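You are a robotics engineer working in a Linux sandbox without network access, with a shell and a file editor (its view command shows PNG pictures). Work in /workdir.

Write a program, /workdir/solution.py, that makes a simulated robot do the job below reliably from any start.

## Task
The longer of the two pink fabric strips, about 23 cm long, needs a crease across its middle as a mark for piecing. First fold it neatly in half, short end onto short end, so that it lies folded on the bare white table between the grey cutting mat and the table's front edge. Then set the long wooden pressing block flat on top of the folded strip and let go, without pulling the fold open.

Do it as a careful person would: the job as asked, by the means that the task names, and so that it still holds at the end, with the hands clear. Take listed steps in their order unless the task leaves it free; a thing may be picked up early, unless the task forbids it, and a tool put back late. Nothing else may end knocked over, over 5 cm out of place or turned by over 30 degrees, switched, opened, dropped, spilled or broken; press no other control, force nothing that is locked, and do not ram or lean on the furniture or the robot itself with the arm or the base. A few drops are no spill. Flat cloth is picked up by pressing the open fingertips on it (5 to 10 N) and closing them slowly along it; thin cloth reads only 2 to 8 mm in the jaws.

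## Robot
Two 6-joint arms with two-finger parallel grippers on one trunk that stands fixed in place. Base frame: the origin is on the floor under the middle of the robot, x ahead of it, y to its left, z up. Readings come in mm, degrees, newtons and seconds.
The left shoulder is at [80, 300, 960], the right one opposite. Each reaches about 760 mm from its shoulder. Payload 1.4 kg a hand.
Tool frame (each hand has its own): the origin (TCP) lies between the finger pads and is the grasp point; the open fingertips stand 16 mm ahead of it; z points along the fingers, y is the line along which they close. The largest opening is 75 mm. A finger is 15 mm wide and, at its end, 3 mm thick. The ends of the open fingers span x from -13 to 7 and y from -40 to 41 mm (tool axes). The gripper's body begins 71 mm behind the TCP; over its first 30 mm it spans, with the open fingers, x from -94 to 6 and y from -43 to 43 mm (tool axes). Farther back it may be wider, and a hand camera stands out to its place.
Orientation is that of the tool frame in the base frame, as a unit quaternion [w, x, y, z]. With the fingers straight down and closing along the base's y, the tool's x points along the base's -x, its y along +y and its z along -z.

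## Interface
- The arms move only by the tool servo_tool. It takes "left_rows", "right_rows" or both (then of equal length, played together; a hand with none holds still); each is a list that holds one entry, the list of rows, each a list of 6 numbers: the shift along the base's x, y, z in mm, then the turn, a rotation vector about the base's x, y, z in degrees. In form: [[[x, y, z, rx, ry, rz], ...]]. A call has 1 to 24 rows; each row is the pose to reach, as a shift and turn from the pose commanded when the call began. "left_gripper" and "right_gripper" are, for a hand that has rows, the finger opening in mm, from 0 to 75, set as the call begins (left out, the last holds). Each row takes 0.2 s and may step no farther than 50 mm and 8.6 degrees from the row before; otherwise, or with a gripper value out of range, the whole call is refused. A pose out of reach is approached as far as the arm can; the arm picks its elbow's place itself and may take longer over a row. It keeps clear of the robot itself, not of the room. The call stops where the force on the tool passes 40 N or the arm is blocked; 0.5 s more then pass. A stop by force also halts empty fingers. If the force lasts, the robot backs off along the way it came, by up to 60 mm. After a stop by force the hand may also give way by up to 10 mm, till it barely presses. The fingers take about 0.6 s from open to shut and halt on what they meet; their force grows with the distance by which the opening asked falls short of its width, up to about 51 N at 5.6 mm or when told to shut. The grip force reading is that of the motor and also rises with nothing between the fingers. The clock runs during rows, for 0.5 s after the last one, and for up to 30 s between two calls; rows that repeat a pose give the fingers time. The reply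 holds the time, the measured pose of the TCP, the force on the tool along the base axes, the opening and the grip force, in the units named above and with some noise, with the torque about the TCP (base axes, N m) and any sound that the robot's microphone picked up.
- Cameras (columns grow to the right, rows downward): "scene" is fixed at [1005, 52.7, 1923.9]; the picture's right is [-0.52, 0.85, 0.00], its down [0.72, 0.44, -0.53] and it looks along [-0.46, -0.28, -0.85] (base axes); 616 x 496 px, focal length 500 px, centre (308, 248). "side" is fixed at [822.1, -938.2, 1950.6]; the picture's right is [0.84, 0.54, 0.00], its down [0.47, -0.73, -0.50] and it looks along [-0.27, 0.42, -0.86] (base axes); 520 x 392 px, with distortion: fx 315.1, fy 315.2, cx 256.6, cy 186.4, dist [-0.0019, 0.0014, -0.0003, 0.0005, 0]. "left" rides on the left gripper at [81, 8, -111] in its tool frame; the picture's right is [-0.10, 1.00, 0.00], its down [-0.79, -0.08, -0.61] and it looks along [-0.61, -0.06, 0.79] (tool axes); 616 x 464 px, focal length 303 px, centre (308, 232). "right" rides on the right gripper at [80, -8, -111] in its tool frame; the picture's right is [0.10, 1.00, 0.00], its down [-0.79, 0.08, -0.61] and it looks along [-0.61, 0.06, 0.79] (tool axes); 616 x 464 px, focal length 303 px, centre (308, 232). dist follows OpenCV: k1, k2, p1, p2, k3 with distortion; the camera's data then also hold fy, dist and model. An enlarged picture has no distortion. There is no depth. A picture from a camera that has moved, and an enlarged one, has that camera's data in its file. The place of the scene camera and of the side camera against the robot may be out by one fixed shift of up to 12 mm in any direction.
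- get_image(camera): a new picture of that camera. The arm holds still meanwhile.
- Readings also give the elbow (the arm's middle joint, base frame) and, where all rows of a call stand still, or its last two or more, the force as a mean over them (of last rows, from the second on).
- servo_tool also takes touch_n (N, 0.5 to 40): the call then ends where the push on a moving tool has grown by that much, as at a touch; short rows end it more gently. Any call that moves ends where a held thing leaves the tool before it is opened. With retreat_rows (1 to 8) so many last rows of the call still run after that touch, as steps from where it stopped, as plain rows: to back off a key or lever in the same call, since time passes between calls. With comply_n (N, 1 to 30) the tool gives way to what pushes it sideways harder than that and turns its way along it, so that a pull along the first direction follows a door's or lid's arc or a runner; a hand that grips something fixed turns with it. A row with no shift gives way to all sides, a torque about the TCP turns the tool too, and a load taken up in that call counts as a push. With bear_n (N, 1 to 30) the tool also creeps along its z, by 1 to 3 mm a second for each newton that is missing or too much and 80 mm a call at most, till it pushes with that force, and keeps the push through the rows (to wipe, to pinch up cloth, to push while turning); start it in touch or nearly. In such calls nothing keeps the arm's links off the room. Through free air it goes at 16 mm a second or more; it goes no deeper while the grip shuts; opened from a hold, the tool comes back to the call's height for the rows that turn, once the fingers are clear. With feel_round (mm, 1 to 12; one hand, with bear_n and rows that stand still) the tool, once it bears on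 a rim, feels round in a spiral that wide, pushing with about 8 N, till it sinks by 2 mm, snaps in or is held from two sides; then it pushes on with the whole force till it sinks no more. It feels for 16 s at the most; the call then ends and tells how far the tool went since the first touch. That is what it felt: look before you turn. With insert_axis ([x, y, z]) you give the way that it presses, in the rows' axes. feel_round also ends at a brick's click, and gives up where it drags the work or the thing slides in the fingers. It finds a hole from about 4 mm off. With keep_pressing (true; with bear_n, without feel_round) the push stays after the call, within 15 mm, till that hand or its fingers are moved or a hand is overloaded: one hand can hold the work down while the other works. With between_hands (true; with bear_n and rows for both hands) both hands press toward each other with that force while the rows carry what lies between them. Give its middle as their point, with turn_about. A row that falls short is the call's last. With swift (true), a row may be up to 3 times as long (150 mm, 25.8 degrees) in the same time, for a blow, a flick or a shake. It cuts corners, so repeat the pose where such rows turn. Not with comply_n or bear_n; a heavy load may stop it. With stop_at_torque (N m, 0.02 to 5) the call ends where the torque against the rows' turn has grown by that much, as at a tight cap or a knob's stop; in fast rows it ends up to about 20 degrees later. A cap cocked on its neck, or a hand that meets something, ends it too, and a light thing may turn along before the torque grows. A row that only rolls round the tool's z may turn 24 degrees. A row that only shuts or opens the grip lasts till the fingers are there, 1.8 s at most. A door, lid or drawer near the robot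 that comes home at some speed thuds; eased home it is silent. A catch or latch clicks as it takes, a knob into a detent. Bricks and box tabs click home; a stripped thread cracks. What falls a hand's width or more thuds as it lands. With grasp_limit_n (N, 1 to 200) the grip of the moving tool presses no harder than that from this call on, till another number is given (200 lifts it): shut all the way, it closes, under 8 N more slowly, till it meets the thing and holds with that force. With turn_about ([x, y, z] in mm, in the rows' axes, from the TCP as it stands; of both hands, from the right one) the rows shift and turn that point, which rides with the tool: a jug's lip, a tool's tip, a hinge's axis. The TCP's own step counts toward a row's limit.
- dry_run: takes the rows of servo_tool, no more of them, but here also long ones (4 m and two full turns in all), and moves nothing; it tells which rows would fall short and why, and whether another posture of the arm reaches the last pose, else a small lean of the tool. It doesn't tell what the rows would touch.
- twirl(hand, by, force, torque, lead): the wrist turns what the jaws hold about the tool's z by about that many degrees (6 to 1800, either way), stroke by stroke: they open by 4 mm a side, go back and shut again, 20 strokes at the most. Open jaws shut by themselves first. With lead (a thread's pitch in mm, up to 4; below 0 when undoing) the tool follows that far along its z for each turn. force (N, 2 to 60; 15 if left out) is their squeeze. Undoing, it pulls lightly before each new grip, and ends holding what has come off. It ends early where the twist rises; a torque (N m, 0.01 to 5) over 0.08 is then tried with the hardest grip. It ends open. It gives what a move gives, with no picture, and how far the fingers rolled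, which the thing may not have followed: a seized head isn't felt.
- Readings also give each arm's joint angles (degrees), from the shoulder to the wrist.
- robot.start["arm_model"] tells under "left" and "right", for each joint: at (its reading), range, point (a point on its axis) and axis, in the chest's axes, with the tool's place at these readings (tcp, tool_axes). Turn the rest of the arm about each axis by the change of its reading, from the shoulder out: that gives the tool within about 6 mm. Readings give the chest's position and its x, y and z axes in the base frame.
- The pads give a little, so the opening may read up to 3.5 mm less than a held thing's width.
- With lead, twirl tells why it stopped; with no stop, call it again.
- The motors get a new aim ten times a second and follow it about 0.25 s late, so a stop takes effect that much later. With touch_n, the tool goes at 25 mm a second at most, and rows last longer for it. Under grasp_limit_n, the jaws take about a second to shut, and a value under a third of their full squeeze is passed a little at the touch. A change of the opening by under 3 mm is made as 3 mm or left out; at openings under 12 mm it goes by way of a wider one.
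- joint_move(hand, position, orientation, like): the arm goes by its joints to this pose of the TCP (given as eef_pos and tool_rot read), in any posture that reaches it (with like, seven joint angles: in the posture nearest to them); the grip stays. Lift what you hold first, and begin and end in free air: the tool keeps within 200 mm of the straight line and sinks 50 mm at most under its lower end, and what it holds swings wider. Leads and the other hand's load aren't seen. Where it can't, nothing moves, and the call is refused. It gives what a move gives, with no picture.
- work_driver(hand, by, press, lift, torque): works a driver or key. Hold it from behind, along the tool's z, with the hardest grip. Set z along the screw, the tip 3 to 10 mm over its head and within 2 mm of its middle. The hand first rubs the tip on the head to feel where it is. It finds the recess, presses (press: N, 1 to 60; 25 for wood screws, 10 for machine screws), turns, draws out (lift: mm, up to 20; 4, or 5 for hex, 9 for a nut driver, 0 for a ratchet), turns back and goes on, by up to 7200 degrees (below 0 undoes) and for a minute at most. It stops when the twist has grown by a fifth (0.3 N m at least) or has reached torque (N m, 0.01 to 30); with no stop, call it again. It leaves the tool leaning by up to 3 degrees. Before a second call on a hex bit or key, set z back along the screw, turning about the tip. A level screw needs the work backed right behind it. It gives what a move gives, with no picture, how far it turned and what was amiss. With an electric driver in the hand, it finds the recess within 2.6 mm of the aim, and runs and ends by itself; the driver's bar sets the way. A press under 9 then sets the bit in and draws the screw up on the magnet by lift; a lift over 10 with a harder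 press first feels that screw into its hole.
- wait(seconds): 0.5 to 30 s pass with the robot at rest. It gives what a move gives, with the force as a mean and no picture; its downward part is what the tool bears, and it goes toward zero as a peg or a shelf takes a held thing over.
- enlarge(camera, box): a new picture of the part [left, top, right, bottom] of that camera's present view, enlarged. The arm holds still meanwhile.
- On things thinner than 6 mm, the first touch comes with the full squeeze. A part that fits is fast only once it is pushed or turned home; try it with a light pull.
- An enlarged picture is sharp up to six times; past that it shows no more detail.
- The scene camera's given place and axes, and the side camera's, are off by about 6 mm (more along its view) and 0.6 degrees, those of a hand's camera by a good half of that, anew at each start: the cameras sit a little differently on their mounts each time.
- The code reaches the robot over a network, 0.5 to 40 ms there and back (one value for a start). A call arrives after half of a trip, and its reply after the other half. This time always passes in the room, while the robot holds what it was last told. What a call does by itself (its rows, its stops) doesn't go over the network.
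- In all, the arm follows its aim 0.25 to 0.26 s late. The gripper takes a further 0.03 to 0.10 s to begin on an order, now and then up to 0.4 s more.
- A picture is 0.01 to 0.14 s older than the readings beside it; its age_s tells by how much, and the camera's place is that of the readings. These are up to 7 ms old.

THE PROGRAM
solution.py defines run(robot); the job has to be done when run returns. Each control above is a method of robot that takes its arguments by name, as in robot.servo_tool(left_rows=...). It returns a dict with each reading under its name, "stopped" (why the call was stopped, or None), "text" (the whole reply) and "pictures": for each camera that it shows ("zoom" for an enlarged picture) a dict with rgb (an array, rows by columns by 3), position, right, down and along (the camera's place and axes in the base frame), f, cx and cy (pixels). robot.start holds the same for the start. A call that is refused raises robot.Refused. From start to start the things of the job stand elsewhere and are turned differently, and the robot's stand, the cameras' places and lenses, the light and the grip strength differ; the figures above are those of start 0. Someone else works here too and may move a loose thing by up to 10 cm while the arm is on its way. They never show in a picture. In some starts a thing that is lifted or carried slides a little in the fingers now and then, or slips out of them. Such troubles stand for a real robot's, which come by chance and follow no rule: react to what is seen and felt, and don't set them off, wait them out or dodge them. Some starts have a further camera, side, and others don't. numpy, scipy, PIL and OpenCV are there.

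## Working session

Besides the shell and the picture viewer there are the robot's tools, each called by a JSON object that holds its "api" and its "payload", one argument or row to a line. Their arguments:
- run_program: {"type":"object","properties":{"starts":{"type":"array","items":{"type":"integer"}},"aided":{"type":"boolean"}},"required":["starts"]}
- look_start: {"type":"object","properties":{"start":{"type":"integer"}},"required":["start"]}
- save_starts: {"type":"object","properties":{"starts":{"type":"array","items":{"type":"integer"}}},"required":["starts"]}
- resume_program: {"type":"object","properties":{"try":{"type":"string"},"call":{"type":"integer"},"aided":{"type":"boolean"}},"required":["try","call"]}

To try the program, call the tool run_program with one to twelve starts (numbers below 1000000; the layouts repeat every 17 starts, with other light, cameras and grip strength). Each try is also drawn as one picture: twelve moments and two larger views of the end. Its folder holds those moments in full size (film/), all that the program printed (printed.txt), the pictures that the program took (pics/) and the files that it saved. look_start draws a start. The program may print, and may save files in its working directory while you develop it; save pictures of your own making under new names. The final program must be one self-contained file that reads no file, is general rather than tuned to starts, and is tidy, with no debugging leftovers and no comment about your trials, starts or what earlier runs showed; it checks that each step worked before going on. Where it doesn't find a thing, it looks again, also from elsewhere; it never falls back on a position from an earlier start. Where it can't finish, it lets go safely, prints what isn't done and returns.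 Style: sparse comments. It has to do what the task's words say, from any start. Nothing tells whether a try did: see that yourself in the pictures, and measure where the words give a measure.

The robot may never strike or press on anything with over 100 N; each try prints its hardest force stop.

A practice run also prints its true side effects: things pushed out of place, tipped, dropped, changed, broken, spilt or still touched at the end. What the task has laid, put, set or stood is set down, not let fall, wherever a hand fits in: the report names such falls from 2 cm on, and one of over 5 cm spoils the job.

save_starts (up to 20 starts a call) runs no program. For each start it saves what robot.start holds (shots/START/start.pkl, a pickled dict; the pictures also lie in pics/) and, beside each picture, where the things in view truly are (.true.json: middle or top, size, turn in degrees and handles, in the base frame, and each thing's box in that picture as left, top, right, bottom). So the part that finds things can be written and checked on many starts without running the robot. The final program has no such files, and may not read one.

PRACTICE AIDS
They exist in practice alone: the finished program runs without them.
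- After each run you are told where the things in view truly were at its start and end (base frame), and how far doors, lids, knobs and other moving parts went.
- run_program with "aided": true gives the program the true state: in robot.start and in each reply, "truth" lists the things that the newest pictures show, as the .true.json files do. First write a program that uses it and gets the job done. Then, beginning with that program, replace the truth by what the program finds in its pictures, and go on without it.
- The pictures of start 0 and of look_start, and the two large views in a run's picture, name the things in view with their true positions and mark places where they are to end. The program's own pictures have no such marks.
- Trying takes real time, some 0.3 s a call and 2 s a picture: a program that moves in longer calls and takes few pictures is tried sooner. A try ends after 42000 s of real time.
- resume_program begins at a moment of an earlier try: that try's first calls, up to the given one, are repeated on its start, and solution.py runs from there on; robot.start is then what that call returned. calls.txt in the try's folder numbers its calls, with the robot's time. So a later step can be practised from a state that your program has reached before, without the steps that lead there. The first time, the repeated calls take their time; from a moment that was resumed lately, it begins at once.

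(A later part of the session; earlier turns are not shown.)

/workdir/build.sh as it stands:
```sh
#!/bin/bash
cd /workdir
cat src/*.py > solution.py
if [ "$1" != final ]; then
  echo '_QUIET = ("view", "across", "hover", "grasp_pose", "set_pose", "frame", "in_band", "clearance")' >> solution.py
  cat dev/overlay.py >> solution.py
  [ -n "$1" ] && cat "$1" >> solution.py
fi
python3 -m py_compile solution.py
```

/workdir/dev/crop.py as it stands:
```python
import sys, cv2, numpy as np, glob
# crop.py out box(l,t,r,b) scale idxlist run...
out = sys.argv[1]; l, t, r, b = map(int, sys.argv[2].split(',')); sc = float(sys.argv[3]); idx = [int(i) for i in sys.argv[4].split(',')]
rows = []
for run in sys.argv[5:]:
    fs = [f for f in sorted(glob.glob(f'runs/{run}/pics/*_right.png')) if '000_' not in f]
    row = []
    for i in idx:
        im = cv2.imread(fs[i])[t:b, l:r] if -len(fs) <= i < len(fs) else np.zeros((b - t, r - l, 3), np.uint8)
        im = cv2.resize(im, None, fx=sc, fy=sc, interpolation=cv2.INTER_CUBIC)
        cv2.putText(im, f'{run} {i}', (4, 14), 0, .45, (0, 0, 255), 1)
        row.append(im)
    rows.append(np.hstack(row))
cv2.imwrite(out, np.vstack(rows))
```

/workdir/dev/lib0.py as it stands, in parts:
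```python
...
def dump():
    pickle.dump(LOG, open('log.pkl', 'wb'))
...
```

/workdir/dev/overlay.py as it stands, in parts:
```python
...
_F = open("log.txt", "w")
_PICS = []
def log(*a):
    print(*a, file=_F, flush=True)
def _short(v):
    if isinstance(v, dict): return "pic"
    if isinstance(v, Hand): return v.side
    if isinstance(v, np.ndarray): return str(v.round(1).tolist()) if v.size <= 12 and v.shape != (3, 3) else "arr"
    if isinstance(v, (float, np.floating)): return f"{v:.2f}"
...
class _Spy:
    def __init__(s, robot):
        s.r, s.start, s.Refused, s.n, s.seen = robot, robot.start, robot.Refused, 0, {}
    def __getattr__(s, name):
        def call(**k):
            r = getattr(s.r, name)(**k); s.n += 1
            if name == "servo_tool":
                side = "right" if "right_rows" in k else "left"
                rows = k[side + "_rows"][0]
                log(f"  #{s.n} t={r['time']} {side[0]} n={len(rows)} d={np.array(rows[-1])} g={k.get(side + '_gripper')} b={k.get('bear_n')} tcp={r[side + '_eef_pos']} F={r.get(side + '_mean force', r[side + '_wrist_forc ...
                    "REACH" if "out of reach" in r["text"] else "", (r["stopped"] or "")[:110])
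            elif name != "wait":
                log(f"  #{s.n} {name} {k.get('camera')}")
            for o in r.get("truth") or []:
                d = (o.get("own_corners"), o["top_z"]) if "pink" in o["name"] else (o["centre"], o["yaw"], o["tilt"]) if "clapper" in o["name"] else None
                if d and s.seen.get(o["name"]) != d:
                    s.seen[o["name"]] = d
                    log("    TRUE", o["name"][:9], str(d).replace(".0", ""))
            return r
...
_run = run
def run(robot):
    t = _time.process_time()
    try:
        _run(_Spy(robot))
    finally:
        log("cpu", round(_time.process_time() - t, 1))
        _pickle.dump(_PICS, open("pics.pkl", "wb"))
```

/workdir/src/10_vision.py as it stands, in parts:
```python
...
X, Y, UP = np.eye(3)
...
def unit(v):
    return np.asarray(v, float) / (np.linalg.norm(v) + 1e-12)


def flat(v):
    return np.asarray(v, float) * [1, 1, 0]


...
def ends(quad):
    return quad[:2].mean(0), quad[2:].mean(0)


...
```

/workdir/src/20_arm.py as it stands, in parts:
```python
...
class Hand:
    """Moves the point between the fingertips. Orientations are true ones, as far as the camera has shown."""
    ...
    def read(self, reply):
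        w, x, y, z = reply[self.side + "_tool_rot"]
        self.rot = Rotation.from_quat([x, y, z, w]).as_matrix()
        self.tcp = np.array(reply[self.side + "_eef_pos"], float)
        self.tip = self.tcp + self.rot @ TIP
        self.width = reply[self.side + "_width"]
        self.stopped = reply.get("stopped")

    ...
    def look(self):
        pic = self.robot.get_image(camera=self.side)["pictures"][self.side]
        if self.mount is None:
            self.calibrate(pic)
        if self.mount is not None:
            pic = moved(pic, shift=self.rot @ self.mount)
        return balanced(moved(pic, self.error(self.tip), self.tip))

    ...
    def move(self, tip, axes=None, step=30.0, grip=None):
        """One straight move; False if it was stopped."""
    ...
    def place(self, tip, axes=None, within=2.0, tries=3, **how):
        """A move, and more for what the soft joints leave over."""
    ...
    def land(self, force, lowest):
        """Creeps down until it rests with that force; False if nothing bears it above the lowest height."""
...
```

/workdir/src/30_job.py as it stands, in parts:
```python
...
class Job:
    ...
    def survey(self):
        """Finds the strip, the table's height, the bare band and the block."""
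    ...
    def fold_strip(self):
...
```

View /workdir/tmp/m.png

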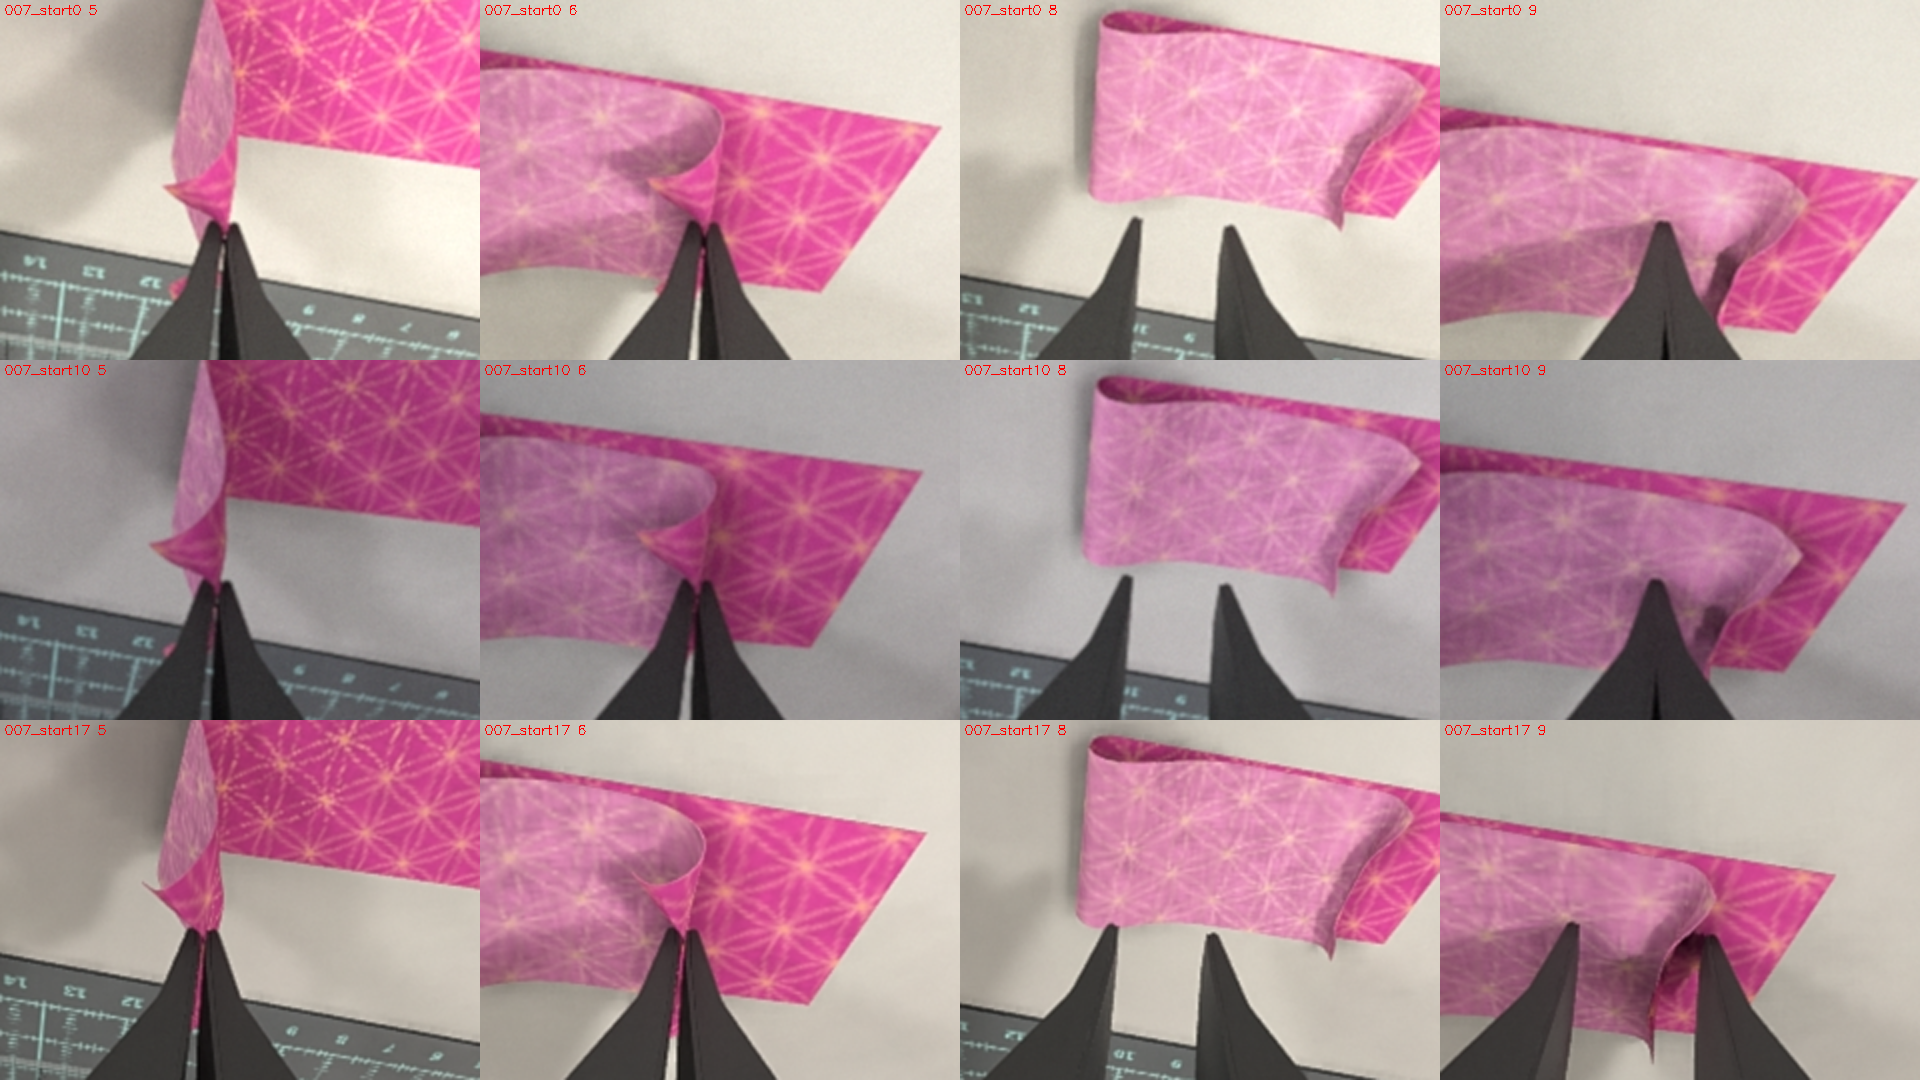

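View /workdir/tmp/m2.png

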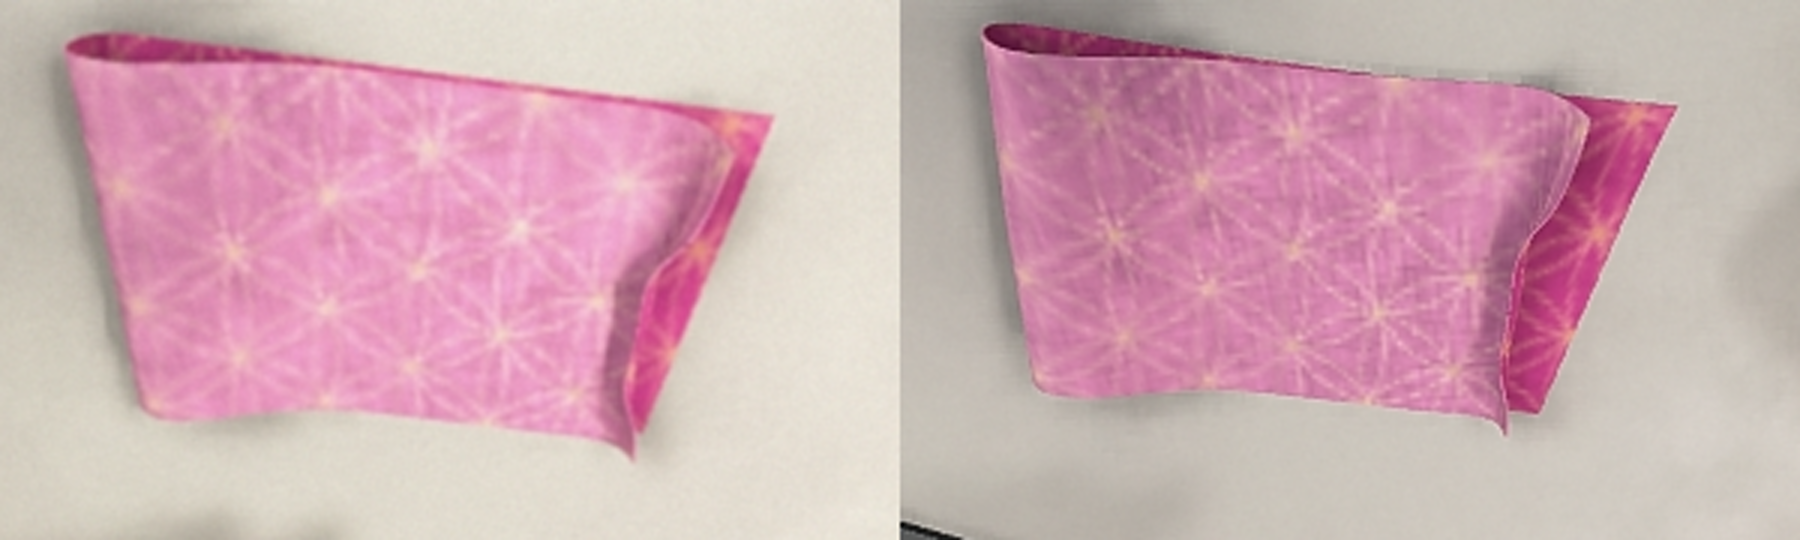

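```bash
cd /workdir && python3 - <<'E'
import re
s=open('dev/overlay.py').read()
s=s.replace('''            r = getattr(s.r, name)(**k); s.n += 1
''','''            if s.n < len(s.old):
                r = s.old[s.n]
            else:
                r = getattr(s.r, name)(**k)
            s.n += 1
            s.all.append(r)
            s.last = r
''')
s=s.replace('''robot, robot.start, robot.Refused, 0, {}
''','''robot, robot.start, robot.Refused, 0, {}
        s.old, s.all = [], []
        if _REPLAY:
            s.start, old = _pickle.load(open(f"/workdir/runs/{_REPLAY[0]}/replies.pkl", "rb"))
            s.old = old[:_REPLAY[1]]
    def true(s, name):
        return next(v for k, v in s.seen.items() if name in k)
''')
s=s.replace('''_PICS = []
''','''_PICS = []
_REPLAY = None
import os as _os
def variant(robot, starts):
    xs = [_pickle.load(open(f"/workdir/shots/{n}/start.pkl", "rb"))["pictures"]["scene"]["position"] for n in starts]
    return int(np.argmin(np.linalg.norm(np.array(xs) - robot.start["pictures"]["scene"]["position"], axis=1)))
''')
s=s.replace('''    try:
        _run(_Spy(robot))
    finally:
''','''    spy = _Spy(robot)
    try:
        _run(spy)
    finally:
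        _pickle.dump((dict(spy.start), spy.all), open("replies.pkl", "wb"))
        log("cwd", _os.getcwd())
''')
open('dev/overlay.py','w').write(s)
E
cat > dev/e6.py <<'E'

STARTS = [102, 107, 108, 110, 111, 112]
VARS = [dict(sweep="closed"), dict(sweep="direct"), dict(limit=5), dict(open=38), dict(open=20, beyond=5), dict(gap=3)]
def _do(self):
    global PINCH_OPEN, PINCH_BEYOND
    V = self.V = VARS[variant(self.robot, STARTS)]
    PINCH_OPEN, PINCH_BEYOND = V.get("open", 26), V.get("beyond", 4)
    grip = Hand.grip
    def g(hand, width, rows=4, **o):
        if width == 0 and "bear_n" in o:
            if "limit" in V: o["grasp_limit_n"] = V["limit"]
            width = V.get("gap", 0)
        grip(hand, width, rows, **o)
        if width == 22 and "sweep" in V:
            along = unit(np.subtract(*ends(self.strip)[::-1]))
            at = flat(hand.tip) + self.table * UP
            hand.look()
            if V["sweep"] == "direct":
                hand.place(at + 5 * UP, None, 2, 2, step=3)
                hand.look()
                hand.move(at + 5 * UP + 38 * along, step=4)
                hand.look()
            else:
                hand.move(at + 35 * UP, step=8)
                hand.move(at + 20 * UP - 10 * along, step=8, grip=0)
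                hand.place(at + 5 * UP - 10 * along, None, 2, 2, step=3)
                hand.look()
                hand.move(at + 5 * UP + 20 * along, step=4)
                hand.look()
                hand.land(4, self.table - 10)
                hand.look()
    Hand.grip = g
    self.survey()
    fold = self.fold_strip()
    print(V, str(self.robot.true("long pink")).replace(".0", ""))
Job.do = _do
E
./build.sh dev/e6.py
```

```text
(no output)
```

{"api": "run_program", "payload": {
  "starts": [102,107,108,110,111,112],
  "aided": true
}}

```text
start 102: the program ran to its end; ended at 42 s after 42 calls; force stops 0; side effects: none; picture: runs/011_start102/film.png
truly, at the start (base frame, mm): long pink fabric strip middle [470.0, -318.0, 880.0], its own corners [[458.0, -436.0, 880.0], [520.0, -425.0, 880.0], [482.0, -204.0, 880.0], [420.0, -207.0, 880.0]], 100% lying open; cutting table front strip top [425.0, -500.0, 880.0], turned -90.0 degrees; wooden pressing clapper middle [446.0, 33.0, 900.0], turned 71.0 degrees
truly, at the end (base frame, mm): long pink fabric strip middle [436.0, -264.0, 883.0], its own corners [[390.0, -220.0, 891.0], [448.0, -202.0, 890.0], [450.0, -211.0, 880.0], [389.0, -223.0, 880.0]], 52% lying open; cutting table front strip top [425.0, -500.0, 880.0], turned -90.0 degrees; wooden pressing clapper middle [446.0, 33.0, 900.0], turned 71.0 degrees; clear quilting ruler middle [792.0, -378.0, 885.0], turned -90.0 degrees; blue and cream quilt unit middle [819.0, -445.0, 883.0], its own corners [[683.0, -389.0, 883.0], [685.0, -499.0, 883.0], [950.0, -499.0, 883.0], [950.0, -390.0, 883.0]], 100% lying open
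{'sweep': 'closed'} ([[390, -220, 891], [448, -202, 890], [450, -211, 880], [389, -223, 880]], 895)

start 107: the program ran to its end; ended at 36 s after 39 calls; force stops 0; side effects: none; picture: runs/011_start107/film.png
truly, at the start (base frame, mm): long pink fabric strip middle [470.0, -318.0, 880.0], its own corners [[458.0, -436.0, 880.0], [520.0, -425.0, 880.0], [482.0, -204.0, 880.0], [420.0, -207.0, 880.0]], 100% lying open; cutting table front strip top [425.0, -500.0, 880.0], turned -90.0 degrees; wooden pressing clapper middle [500.0, -15.0, 900.0], turned 92.0 degrees
truly, at the end (base frame, mm): long pink fabric strip middle [450.0, -252.0, 883.0], its own corners [[413.0, -200.0, 890.0], [473.0, -194.0, 890.0], [474.0, -203.0, 880.0], [412.0, -204.0, 880.0]], 52% lying open; cutting table front strip top [425.0, -500.0, 880.0], turned -90.0 degrees; wooden pressing clapper middle [500.0, -15.0, 900.0], turned 92.0 degrees; clear quilting ruler middle [792.0, -378.0, 885.0], turned -90.0 degrees; blue and cream quilt unit middle [819.0, -445.0, 883.0], its own corners [[683.0, -389.0, 883.0], [685.0, -499.0, 883.0], [950.0, -499.0, 883.0], [950.0, -390.0, 883.0]], 100% lying open
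{'sweep': 'direct'} ([[413, -200, 890], [473, -194, 890], [474, -203, 880], [412, -204, 880]], 895)

start 108: the program ran to its end; ended at 30 s after 31 calls; force stops 0; side effects: none; picture: runs/011_start108/film.png
truly, at the start (base frame, mm): long pink fabric strip middle [470.0, -318.0, 880.0], its own corners [[458.0, -436.0, 880.0], [520.0, -425.0, 880.0], [482.0, -204.0, 880.0], [420.0, -207.0, 880.0]], 100% lying open; cutting table front strip top [425.0, -500.0, 880.0], turned -90.0 degrees; wooden pressing clapper middle [435.0, -34.0, 900.0], turned -99.0 degrees
truly, at the end (base frame, mm): long pink fabric strip middle [449.0, -284.0, 882.0], its own corners [[410.0, -240.0, 891.0], [469.0, -231.0, 891.0], [468.0, -228.0, 880.0], [406.0, -233.0, 880.0]], 53% lying open; cutting table front strip top [425.0, -500.0, 880.0], turned -90.0 degrees; wooden pressing clapper middle [435.0, -34.0, 900.0], turned -99.0 degrees; clear quilting ruler middle [792.0, -378.0, 885.0], turned -90.0 degrees; blue and cream quilt unit middle [819.0, -445.0, 883.0], its own corners [[683.0, -389.0, 883.0], [685.0, -499.0, 883.0], [950.0, -499.0, 883.0], [950.0, -390.0, 883.0]], 100% lying open
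{'limit': 5} ([[410, -240, 891], [469, -231, 891], [468, -228, 880], [406, -233, 880]], 893)

start 110: the program ran to its end; ended at 28 s after 28 calls; force stops 0; side effects: none; picture: runs/011_start110/film.png
truly, at the start (base frame, mm): long pink fabric strip middle [470.0, -368.0, 880.0], its own corners [[458.0, -486.0, 880.0], [520.0, -475.0, 880.0], [482.0, -254.0, 880.0], [420.0, -257.0, 880.0]], 100% lying open; cutting table front strip top [425.0, -550.0, 880.0], turned -90.0 degrees; wooden pressing clapper middle [443.0, -65.0, 900.0], turned 87.0 degrees
truly, at the end (base frame, mm): long pink fabric strip middle [443.0, -323.0, 883.0], its own corners [[408.0, -271.0, 897.0], [461.0, -264.0, 888.0], [471.0, -279.0, 880.0], [409.0, -277.0, 880.0]], 52% lying open; cutting table front strip top [425.0, -550.0, 880.0], turned -90.0 degrees; wooden pressing clapper middle [443.0, -65.0, 900.0], turned 87.0 degrees; clear quilting ruler middle [792.0, -428.0, 885.0], turned -90.0 degrees; blue and cream quilt unit middle [819.0, -495.0, 883.0], its own corners [[683.0, -439.0, 883.0], [685.0, -549.0, 883.0], [950.0, -549.0, 883.0], [950.0, -440.0, 883.0]], 100% lying open
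{'open': 38} ([[408, -271, 897], [461, -264, 888], [471, -279, 880], [409, -277, 880]], 897)

start 111: the program ran to its end; ended at 31 s after 32 calls; force stops 0; side effects: none; picture: runs/011_start111/film.png
truly, at the start (base frame, mm): long pink fabric strip middle [470.0, -318.0, 880.0], its own corners [[458.0, -436.0, 880.0], [520.0, -425.0, 880.0], [482.0, -204.0, 880.0], [420.0, -207.0, 880.0]], 100% lying open; cutting table front strip top [425.0, -500.0, 880.0], turned -90.0 degrees; wooden pressing clapper middle [438.0, 1.0, 900.0], turned -72.0 degrees
truly, at the end (base frame, mm): long pink fabric strip middle [396.0, -276.0, 883.0], its own corners [[356.0, -238.0, 896.0], [410.0, -237.0, 901.0], [429.0, -220.0, 880.0], [367.0, -215.0, 880.0]], 59% lying open; cutting table front strip top [425.0, -500.0, 880.0], turned -90.0 degrees; wooden pressing clapper middle [438.0, 1.0, 900.0], turned -72.0 degrees; clear quilting ruler middle [792.0, -378.0, 885.0], turned -90.0 degrees
{'open': 20, 'beyond': 5} ([[356, -238, 896], [410, -237, 901], [429, -220, 880], [367, -215, 880]], 901)

start 112: the program ran to its end; ended at 31 s after 32 calls; force stops 0; side effects: none; picture: runs/011_start112/film.png
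truly, at the start (base frame, mm): long pink fabric strip middle [470.0, -318.0, 880.0], its own corners [[458.0, -436.0, 880.0], [520.0, -425.0, 880.0], [482.0, -204.0, 880.0], [420.0, -207.0, 880.0]], 100% lying open; cutting table front strip top [425.0, -500.0, 880.0], turned -90.0 degrees; wooden pressing clapper middle [473.0, -34.0, 900.0], turned 83.0 degrees
truly, at the end (base frame, mm): long pink fabric strip middle [453.0, -260.0, 882.0], its own corners [[416.0, -212.0, 890.0], [477.0, -206.0, 891.0], [475.0, -205.0, 880.0], [412.0, -208.0, 880.0]], 52% lying open; cutting table front strip top [425.0, -500.0, 880.0], turned -90.0 degrees; wooden pressing clapper middle [473.0, -34.0, 900.0], turned 83.0 degrees; clear quilting ruler middle [792.0, -378.0, 885.0], turned -90.0 degrees; blue and cream quilt unit middle [819.0, -445.0, 883.0], its own corners [[683.0, -389.0, 883.0], [685.0, -499.0, 883.0], [950.0, -499.0, 883.0], [950.0, -390.0, 883.0]], 100% lying open
{'gap': 3} ([[416, -212, 890], [477, -206, 891], [475, -205, 880], [412, -208, 880]], 893)
```

```bash
cd /workdir && python3 dev/crop.py tmp/m.png 150,0,470,260 1.2 -5,-4,-3,-2,-1 011_start102 011_start107 011_start108 011_start110 011_start111 011_start112; tail -2 runs/011_start102/log.txt; grep -n "TRUE long\|fit_\|pinch" runs/011_start111/log.txt | cut -c1-170
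```

```text
cwd /workdir/runs/011_start102
cpu 1.1
2:    TRUE long pink ([[458, -436, 880], [520, -425, 880], [482, -204, 880], [420, -207, 880]], 880)
13:> fit_strip -> True ends=([454.3, -202.3, 873.5], [493.1, -429.0, 873.5]) skew=[-0.6 -4.1 -0.5] tip=[ 435.7 -316.1  992.2]
25:> fit_strip -> True ends=([491.6, -429.2, 876.1], [452.9, -202.5, 876.1]) skew=[-0.7 -4.1 -0.3] tip=[ 489.4 -373.5  939.6]
29:> fit_strip -> True ends=([491.5, -427.3, 877.1], [452.8, -200.6, 877.1]) skew=[-0.6 -3.9 -0.3] tip=[ 493.  -424.2  893.5]
33:    TRUE long pink ([[458, -436, 880], [521, -425, 880], [482, -204, 880], [420, -207, 880]], 880)
36:> fit_strip -> True ends=([489.5, -426.5, 878.3], [450.7, -199.8, 878.3]) skew=[-0.1 -4.8 -0.5] tip=[ 492.4 -421.9  879.9]
38:    TRUE long pink ([[477, -441, 900], [513, -422, 887], [415, -230, 880], [356, -252, 880]], 902)
39:> pinch -> 3.60 ends=([489.5, -426.5, 878.3], [450.7, -199.8, 878.3]) skew=[-0.1 -4.8 -0.5] tip=[ 491.9 -421.2  879.8]
41:    TRUE long pink ([[464, -418, 928], [503, -400, 902], [409, -218, 880], [349, -237, 880]], 930)
43:    TRUE long pink ([[461, -329, 977], [497, -314, 954], [409, -218, 880], [349, -237, 880]], 978)
45:> fit_far_end -> True ends=([479.7, -433.6, 878.3], [381.7, -225.6, 878.3]) skew=[-0.1 -4.8 -0.5] tip=[ 474.1 -312.3  957.3]
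47:    TRUE long pink ([[404, -293, 946], [427, -282, 909], [410, -218, 880], [350, -236, 880]], 949)
49:    TRUE long pink ([[404, -293, 946], [427, -281, 909], [410, -218, 880], [350, -236, 880]], 949)
50:> fit_far_end -> True ends=([474.8, -436.0, 878.3], [380.4, -226.3, 878.3]) skew=[-0.1 -4.8 -0.5] tip=[ 408.7 -274.5  926.3]
52:    TRUE long pink ([[388, -266, 910], [410, -251, 903], [422, -219, 880], [360, -225, 880]], 913)
56:    TRUE long pink ([[384, -258, 910], [406, -243, 902], [429, -220, 880], [366, -214, 880]], 912)
60:    TRUE long pink ([[383, -254, 910], [405, -239, 903], [429, -220, 880], [366, -214, 880]], 913)
64:    TRUE long pink ([[360, -246, 902], [412, -252, 896], [429, -220, 880], [367, -215, 880]], 902)
66:    TRUE long pink ([[356, -238, 896], [410, -237, 901], [429, -220, 880], [367, -215, 880]], 901)
```

View /workdir/tmp/m.png

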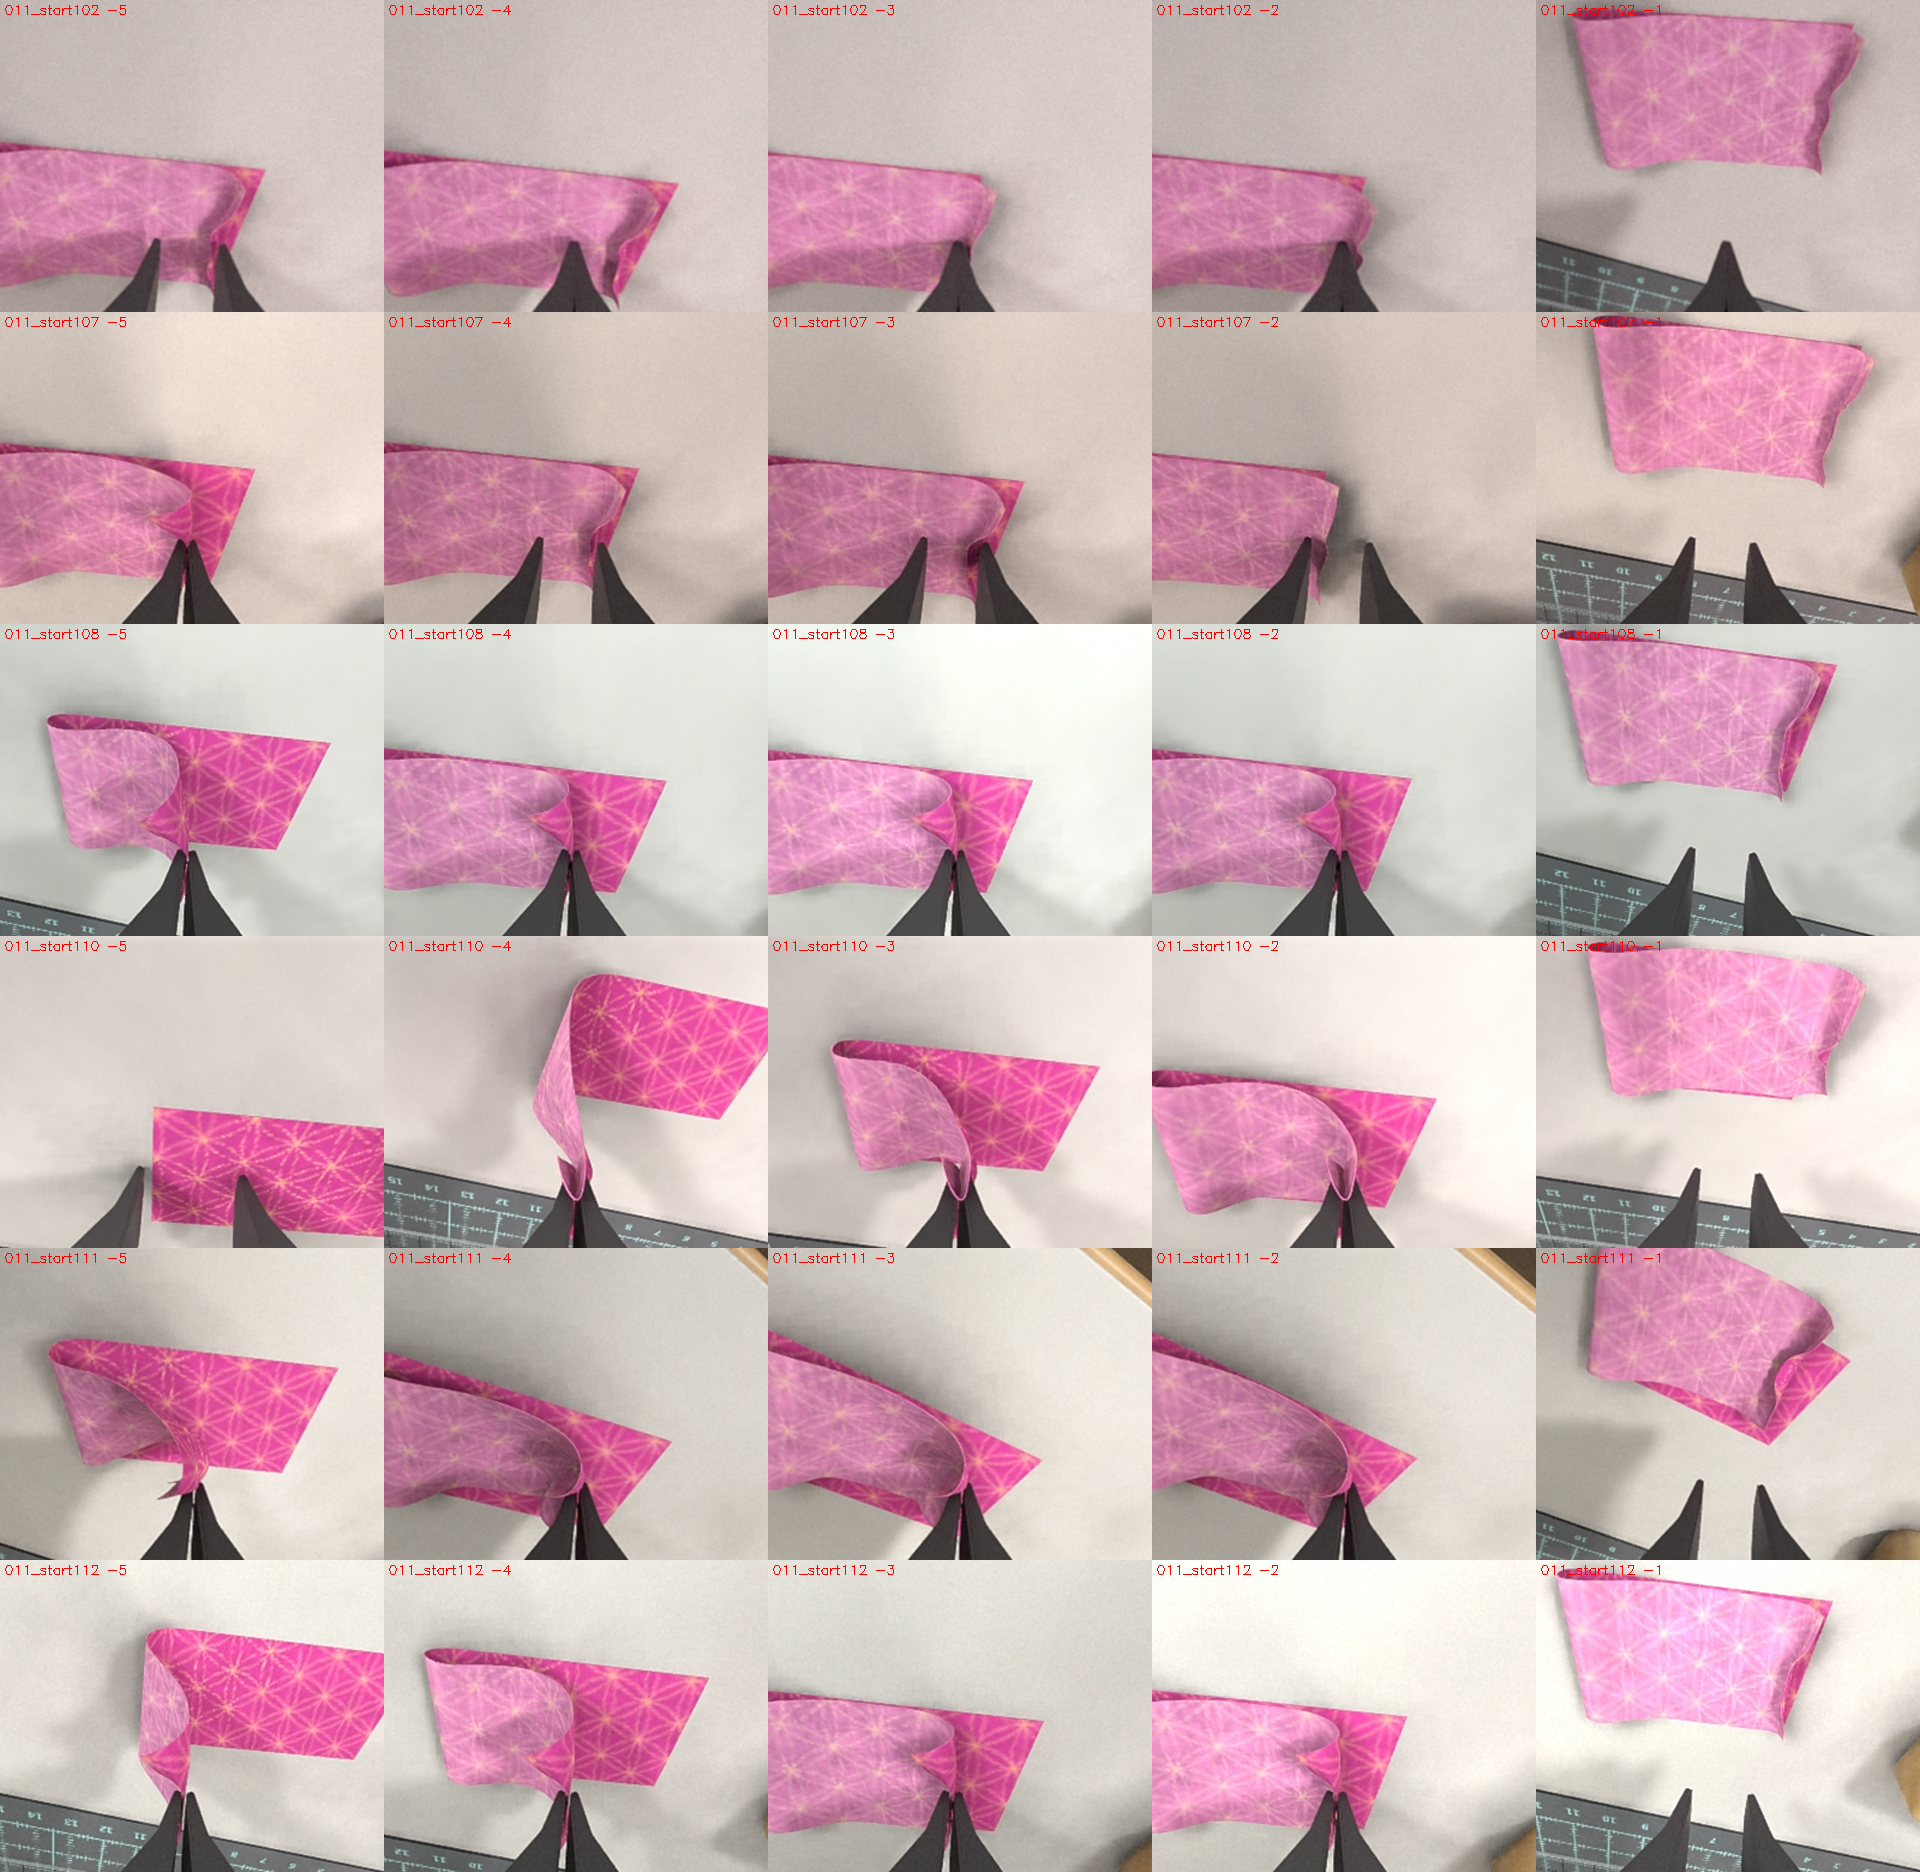

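```bash
cd /workdir && grep -h "g=3.0\|g=0.0" runs/011_start112/log.txt runs/011_start108/log.txt runs/011_start110/log.txt| cut -c1-200; grep -h "^> pinch" runs/011_*/log.txt | cut -c1-200
cat > dev/e6.py <<'E'

VARS = {204: dict(gap=3), 209: dict(gap=4), 210: dict(gap=5), 212: dict(gap=6), 213: dict(gap=4, open=32), 214: dict(gap=5.5, open=38), 205: dict(gap=7), 217: dict(gap=3, open=32)}
V = VARS[int(_os.getcwd().split("start")[-1])]
PINCH_OPEN, PINCH_BEYOND = V.get("open", 26), V.get("beyond", 4)
_grip = Hand.grip
def _g(hand, width, rows=4, **o):
    if width == 0 and "bear_n" in o:
        width = V.get("gap", 0)
    _grip(hand, width, rows, **o)
Hand.grip = _g
print(V)
E
./build.sh dev/e6.py; python3 -c "print([(n,n%17) for n in (204,209,210,212,213,214,205,217)])"
```

```text
  #17 t=14.1 r n=8 d=[0. 0. 0. 0. 0. 0.] g=3.0 b=7.0 tcp=[487.2, -417.1, 895.7] F=[5.93, -1.91, 8.86] w=3.0/4.8  
  #15 t=13.3 r n=8 d=[0. 0. 0. 0. 0. 0.] g=0.0 b=7.0 tcp=[487.0, -422.9, 898.0] F=[1.41, -0.05, 8.7] w=1.9/7.5  
  #16 t=13.3 r n=8 d=[0. 0. 0. 0. 0. 0.] g=0.0 b=7.0 tcp=[484.4, -462.6, 897.3] F=[5.46, -1.68, 9.34] w=1.9/54.0  
> pinch -> 2.15 ends=([490.2, -433.9, 881.4], [452.9, -207.0, 881.4]) skew=[-0.4  0.5 -1. ] tip=[ 491.  -421.4  882.5]
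> pinch -> 0.93 ends=([490.2, -433.8, 881.1], [451.6, -207.1, 881.1]) skew=[ 0.8  0.7 -0.2] tip=[ 488.9 -421.6  882.4]
> pinch -> 2.73 ends=([490.2, -435.5, 881.3], [452.4, -208.6, 881.3]) skew=[0.4 0.7 1. ] tip=[ 491.1 -422.1  882.6]
> pinch -> 1.90 ends=([488.0, -480.7, 880.2], [450.8, -253.8, 880.2]) skew=[ 3.7 -0.8 -0.4] tip=[ 487.8 -462.6  881.7]
> pinch -> 3.60 ends=([489.5, -426.5, 878.3], [450.7, -199.8, 878.3]) skew=[-0.1 -4.8 -0.5] tip=[ 491.9 -421.2  879.8]
> pinch -> 2.39 ends=([489.2, -427.0, 878.6], [451.1, -200.2, 878.6]) skew=[ 1.1 -3.7 -2.1] tip=[ 490.3 -416.2  880. ]
[(204, 0), (209, 5), (210, 6), (212, 8), (213, 9), (214, 10), (205, 1), (217, 13)]
```

{"api": "run_program", "payload": {
  "starts": [204,209,210,212,213,214,205,217],
  "aided": true
}}

```text
start 204: the program ran to its end; ended at 66 s after 62 calls; force stops 0; side effects: none; picture: runs/012_start204/film.png
truly, at the start (base frame, mm): long pink fabric strip middle [470.0, -318.0, 880.0], its own corners [[458.0, -436.0, 880.0], [520.0, -425.0, 880.0], [482.0, -204.0, 880.0], [420.0, -207.0, 880.0]], 100% lying open; cutting table front strip top [425.0, -500.0, 880.0], turned -90.0 degrees; wooden pressing clapper middle [446.0, 33.0, 900.0], turned 71.0 degrees
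truly, at the end (base frame, mm): long pink fabric strip middle [448.0, -255.0, 880.0], its own corners [[411.0, -205.0, 881.0], [462.0, -199.0, 881.0], [471.0, -200.0, 880.0], [409.0, -203.0, 880.0]], 52% lying open; cutting table front strip top [425.0, -500.0, 880.0], turned -90.0 degrees; wooden pressing clapper middle [448.0, -275.0, 901.0], turned 101.0 degrees
{'gap': 3}

start 209: the program ran to its end; ended at 68 s after 66 calls; force stops 0; side effects: none; picture: runs/012_start209/film.png
truly, at the start (base frame, mm): long pink fabric strip middle [470.0, -318.0, 880.0], its own corners [[458.0, -436.0, 880.0], [520.0, -425.0, 880.0], [482.0, -204.0, 880.0], [420.0, -207.0, 880.0]], 100% lying open; cutting table front strip top [425.0, -500.0, 880.0], turned -90.0 degrees; wooden pressing clapper middle [500.0, -15.0, 900.0], turned 92.0 degrees
truly, at the end (base frame, mm): long pink fabric strip middle [453.0, -264.0, 880.0], its own corners [[416.0, -215.0, 881.0], [469.0, -209.0, 881.0], [475.0, -208.0, 880.0], [413.0, -211.0, 880.0]], 52% lying open; cutting table front strip top [425.0, -500.0, 880.0], turned -90.0 degrees; wooden pressing clapper middle [451.0, -270.0, 901.0], turned 94.0 degrees
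{'gap': 4}

start 210: the program ran to its end; ended at 47 s after 50 calls; force stops 0; side effects: none; picture: runs/012_start210/film.png
truly, at the start (base frame, mm): long pink fabric strip middle [470.0, -318.0, 880.0], its own corners [[458.0, -436.0, 880.0], [520.0, -425.0, 880.0], [482.0, -204.0, 880.0], [420.0, -207.0, 880.0]], 100% lying open; cutting table front strip top [425.0, -500.0, 880.0], turned -90.0 degrees; wooden pressing clapper middle [435.0, -34.0, 900.0], turned -99.0 degrees
truly, at the end (base frame, mm): long pink fabric strip middle [460.0, -262.0, 882.0], its own corners [[426.0, -212.0, 890.0], [487.0, -207.0, 890.0], [484.0, -209.0, 880.0], [421.0, -209.0, 880.0]], 53% lying open; cutting table front strip top [425.0, -500.0, 880.0], turned -90.0 degrees; wooden pressing clapper middle [467.0, 57.0, 900.0], turned -99.0 degrees; wool pressing mat middle [745.0, 200.0, 886.0], turned -89.0 degrees; creased yellow fabric middle [755.0, 197.0, 893.0], its own corners [[623.0, 299.0, 894.0], [628.0, 100.0, 896.0], [874.0, 105.0, 894.0], [870.0, 304.0, 893.0]], 100% lying open
{'gap': 5}
Not done: the block could not be taken

start 212: the program ran to its end; ended at 69 s after 67 calls; force stops 0; side effects: none; picture: runs/012_start212/film.png
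truly, at the start (base frame, mm): long pink fabric strip middle [470.0, -368.0, 880.0], its own corners [[458.0, -486.0, 880.0], [520.0, -475.0, 880.0], [482.0, -254.0, 880.0], [420.0, -257.0, 880.0]], 100% lying open; cutting table front strip top [425.0, -550.0, 880.0], turned -90.0 degrees; wooden pressing clapper middle [443.0, -65.0, 900.0], turned 87.0 degrees
truly, at the end (base frame, mm): long pink fabric strip middle [401.0, -427.0, 882.0], its own corners [[432.0, -374.0, 890.0], [462.0, -427.0, 890.0], [459.0, -427.0, 880.0], [434.0, -370.0, 880.0]], 53% lying open; cutting table front strip top [425.0, -550.0, 880.0], turned -90.0 degrees; wooden pressing clapper middle [464.0, -316.0, 900.0], turned 97.0 degrees
{'gap': 6}

start 213: the program crashed; ended at 27 s after 27 calls; force stops 0; side effects: none; picture: runs/012_start213/film.png
truly, at the start (base frame, mm): long pink fabric strip middle [470.0, -318.0, 880.0], its own corners [[458.0, -436.0, 880.0], [520.0, -425.0, 880.0], [482.0, -204.0, 880.0], [420.0, -207.0, 880.0]], 100% lying open; cutting table front strip top [425.0, -500.0, 880.0], turned -90.0 degrees; wooden pressing clapper middle [438.0, 1.0, 900.0], turned -72.0 degrees
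truly, at the end (base frame, mm): long pink fabric strip middle [460.0, -267.0, 883.0], its own corners [[427.0, -218.0, 893.0], [483.0, -216.0, 898.0], [483.0, -214.0, 880.0], [421.0, -216.0, 880.0]], 53% lying open; cutting table front strip top [425.0, -500.0, 880.0], turned -90.0 degrees; wooden pressing clapper middle [438.0, 1.0, 900.0], turned -72.0 degrees; clear quilting ruler middle [792.0, -378.0, 885.0], turned -90.0 degrees; blue and cream quilt unit middle [819.0, -445.0, 883.0], its own corners [[683.0, -389.0, 883.0], [685.0, -499.0, 883.0], [950.0, -499.0, 883.0], [950.0, -390.0, 883.0]], 100% lying open
{'gap': 4, 'open': 32}
Traceback (most recent call last):
  File "solution.py", line 839, in run
    _run(spy)
    ~~~~^^^^^
  File "solution.py", line 758, in run
    Job(robot).do()
    ~~~~~~~~~~~~~^^
  File "solution.py", line 787, in g
    r = f(*a, **k)
  File "solution.py", line 749, in do
    if not self.pick_block(grasp):
           ~~~~~~~~~~~~~~~^^^^^^^
  File "solution.py", line 787, in g
    r = f(*a, **k)
  File "solution.py", line 705, in pick_block
    hand = grasp.hand
           ^^^^^^^^^^
AttributeError: 'NoneType' object has no attribute 'hand'

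start 214: the program ran to its end; ended at 68 s after 62 calls; force stops 0; side effects: none; picture: runs/012_start214/film.png
truly, at the start (base frame, mm): long pink fabric strip middle [470.0, -318.0, 880.0], its own corners [[458.0, -436.0, 880.0], [520.0, -425.0, 880.0], [482.0, -204.0, 880.0], [420.0, -207.0, 880.0]], 100% lying open; cutting table front strip top [425.0, -500.0, 880.0], turned -90.0 degrees; wooden pressing clapper middle [473.0, -34.0, 900.0], turned 83.0 degrees
truly, at the end (base frame, mm): long pink fabric strip middle [455.0, -280.0, 880.0], its own corners [[412.0, -231.0, 881.0], [470.0, -235.0, 881.0], [472.0, -227.0, 880.0], [410.0, -235.0, 880.0]], 54% lying open; cutting table front strip top [425.0, -500.0, 880.0], turned -90.0 degrees; wooden pressing clapper middle [454.0, -278.0, 901.0], turned -74.0 degrees
{'gap': 5.5, 'open': 38}

start 205: the program ran to its end; ended at 71 s after 67 calls; force stops 0; side effects: none; picture: runs/012_start205/film.png
truly, at the start (base frame, mm): long pink fabric strip middle [470.0, -318.0, 880.0], its own corners [[458.0, -436.0, 880.0], [520.0, -425.0, 880.0], [482.0, -204.0, 880.0], [420.0, -207.0, 880.0]], 100% lying open; cutting table front strip top [425.0, -500.0, 880.0], turned -90.0 degrees; wooden pressing clapper middle [414.0, -69.0, 900.0], turned 110.0 degrees
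truly, at the end (base frame, mm): long pink fabric strip middle [473.0, -344.0, 882.0], its own corners [[422.0, -309.0, 890.0], [477.0, -282.0, 890.0], [477.0, -287.0, 880.0], [419.0, -309.0, 880.0]], 54% lying open; cutting table front strip top [425.0, -500.0, 880.0], turned -90.0 degrees; wooden pressing clapper middle [426.0, -200.0, 900.0], turned 96.0 degrees
{'gap': 7}

start 217: the program ran to its end; ended at 69 s after 65 calls; force stops 0; side effects: none; picture: runs/012_start217/film.png
truly, at the start (base frame, mm): long pink fabric strip middle [470.0, -318.0, 880.0], its own corners [[458.0, -436.0, 880.0], [520.0, -425.0, 880.0], [482.0, -204.0, 880.0], [420.0, -207.0, 880.0]], 100% lying open; cutting table front strip top [425.0, -500.0, 880.0], turned -90.0 degrees; wooden pressing clapper middle [388.0, -99.0, 900.0], turned 107.0 degrees
truly, at the end (base frame, mm): long pink fabric strip middle [434.0, -308.0, 880.0], its own corners [[387.0, -266.0, 881.0], [445.0, -246.0, 881.0], [447.0, -253.0, 880.0], [386.0, -265.0, 880.0]], 55% lying open; cutting table front strip top [425.0, -500.0, 880.0], turned -90.0 degrees; wooden pressing clapper middle [429.0, -300.0, 901.0], turned -71.0 degrees
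{'gap': 3, 'open': 32}
```

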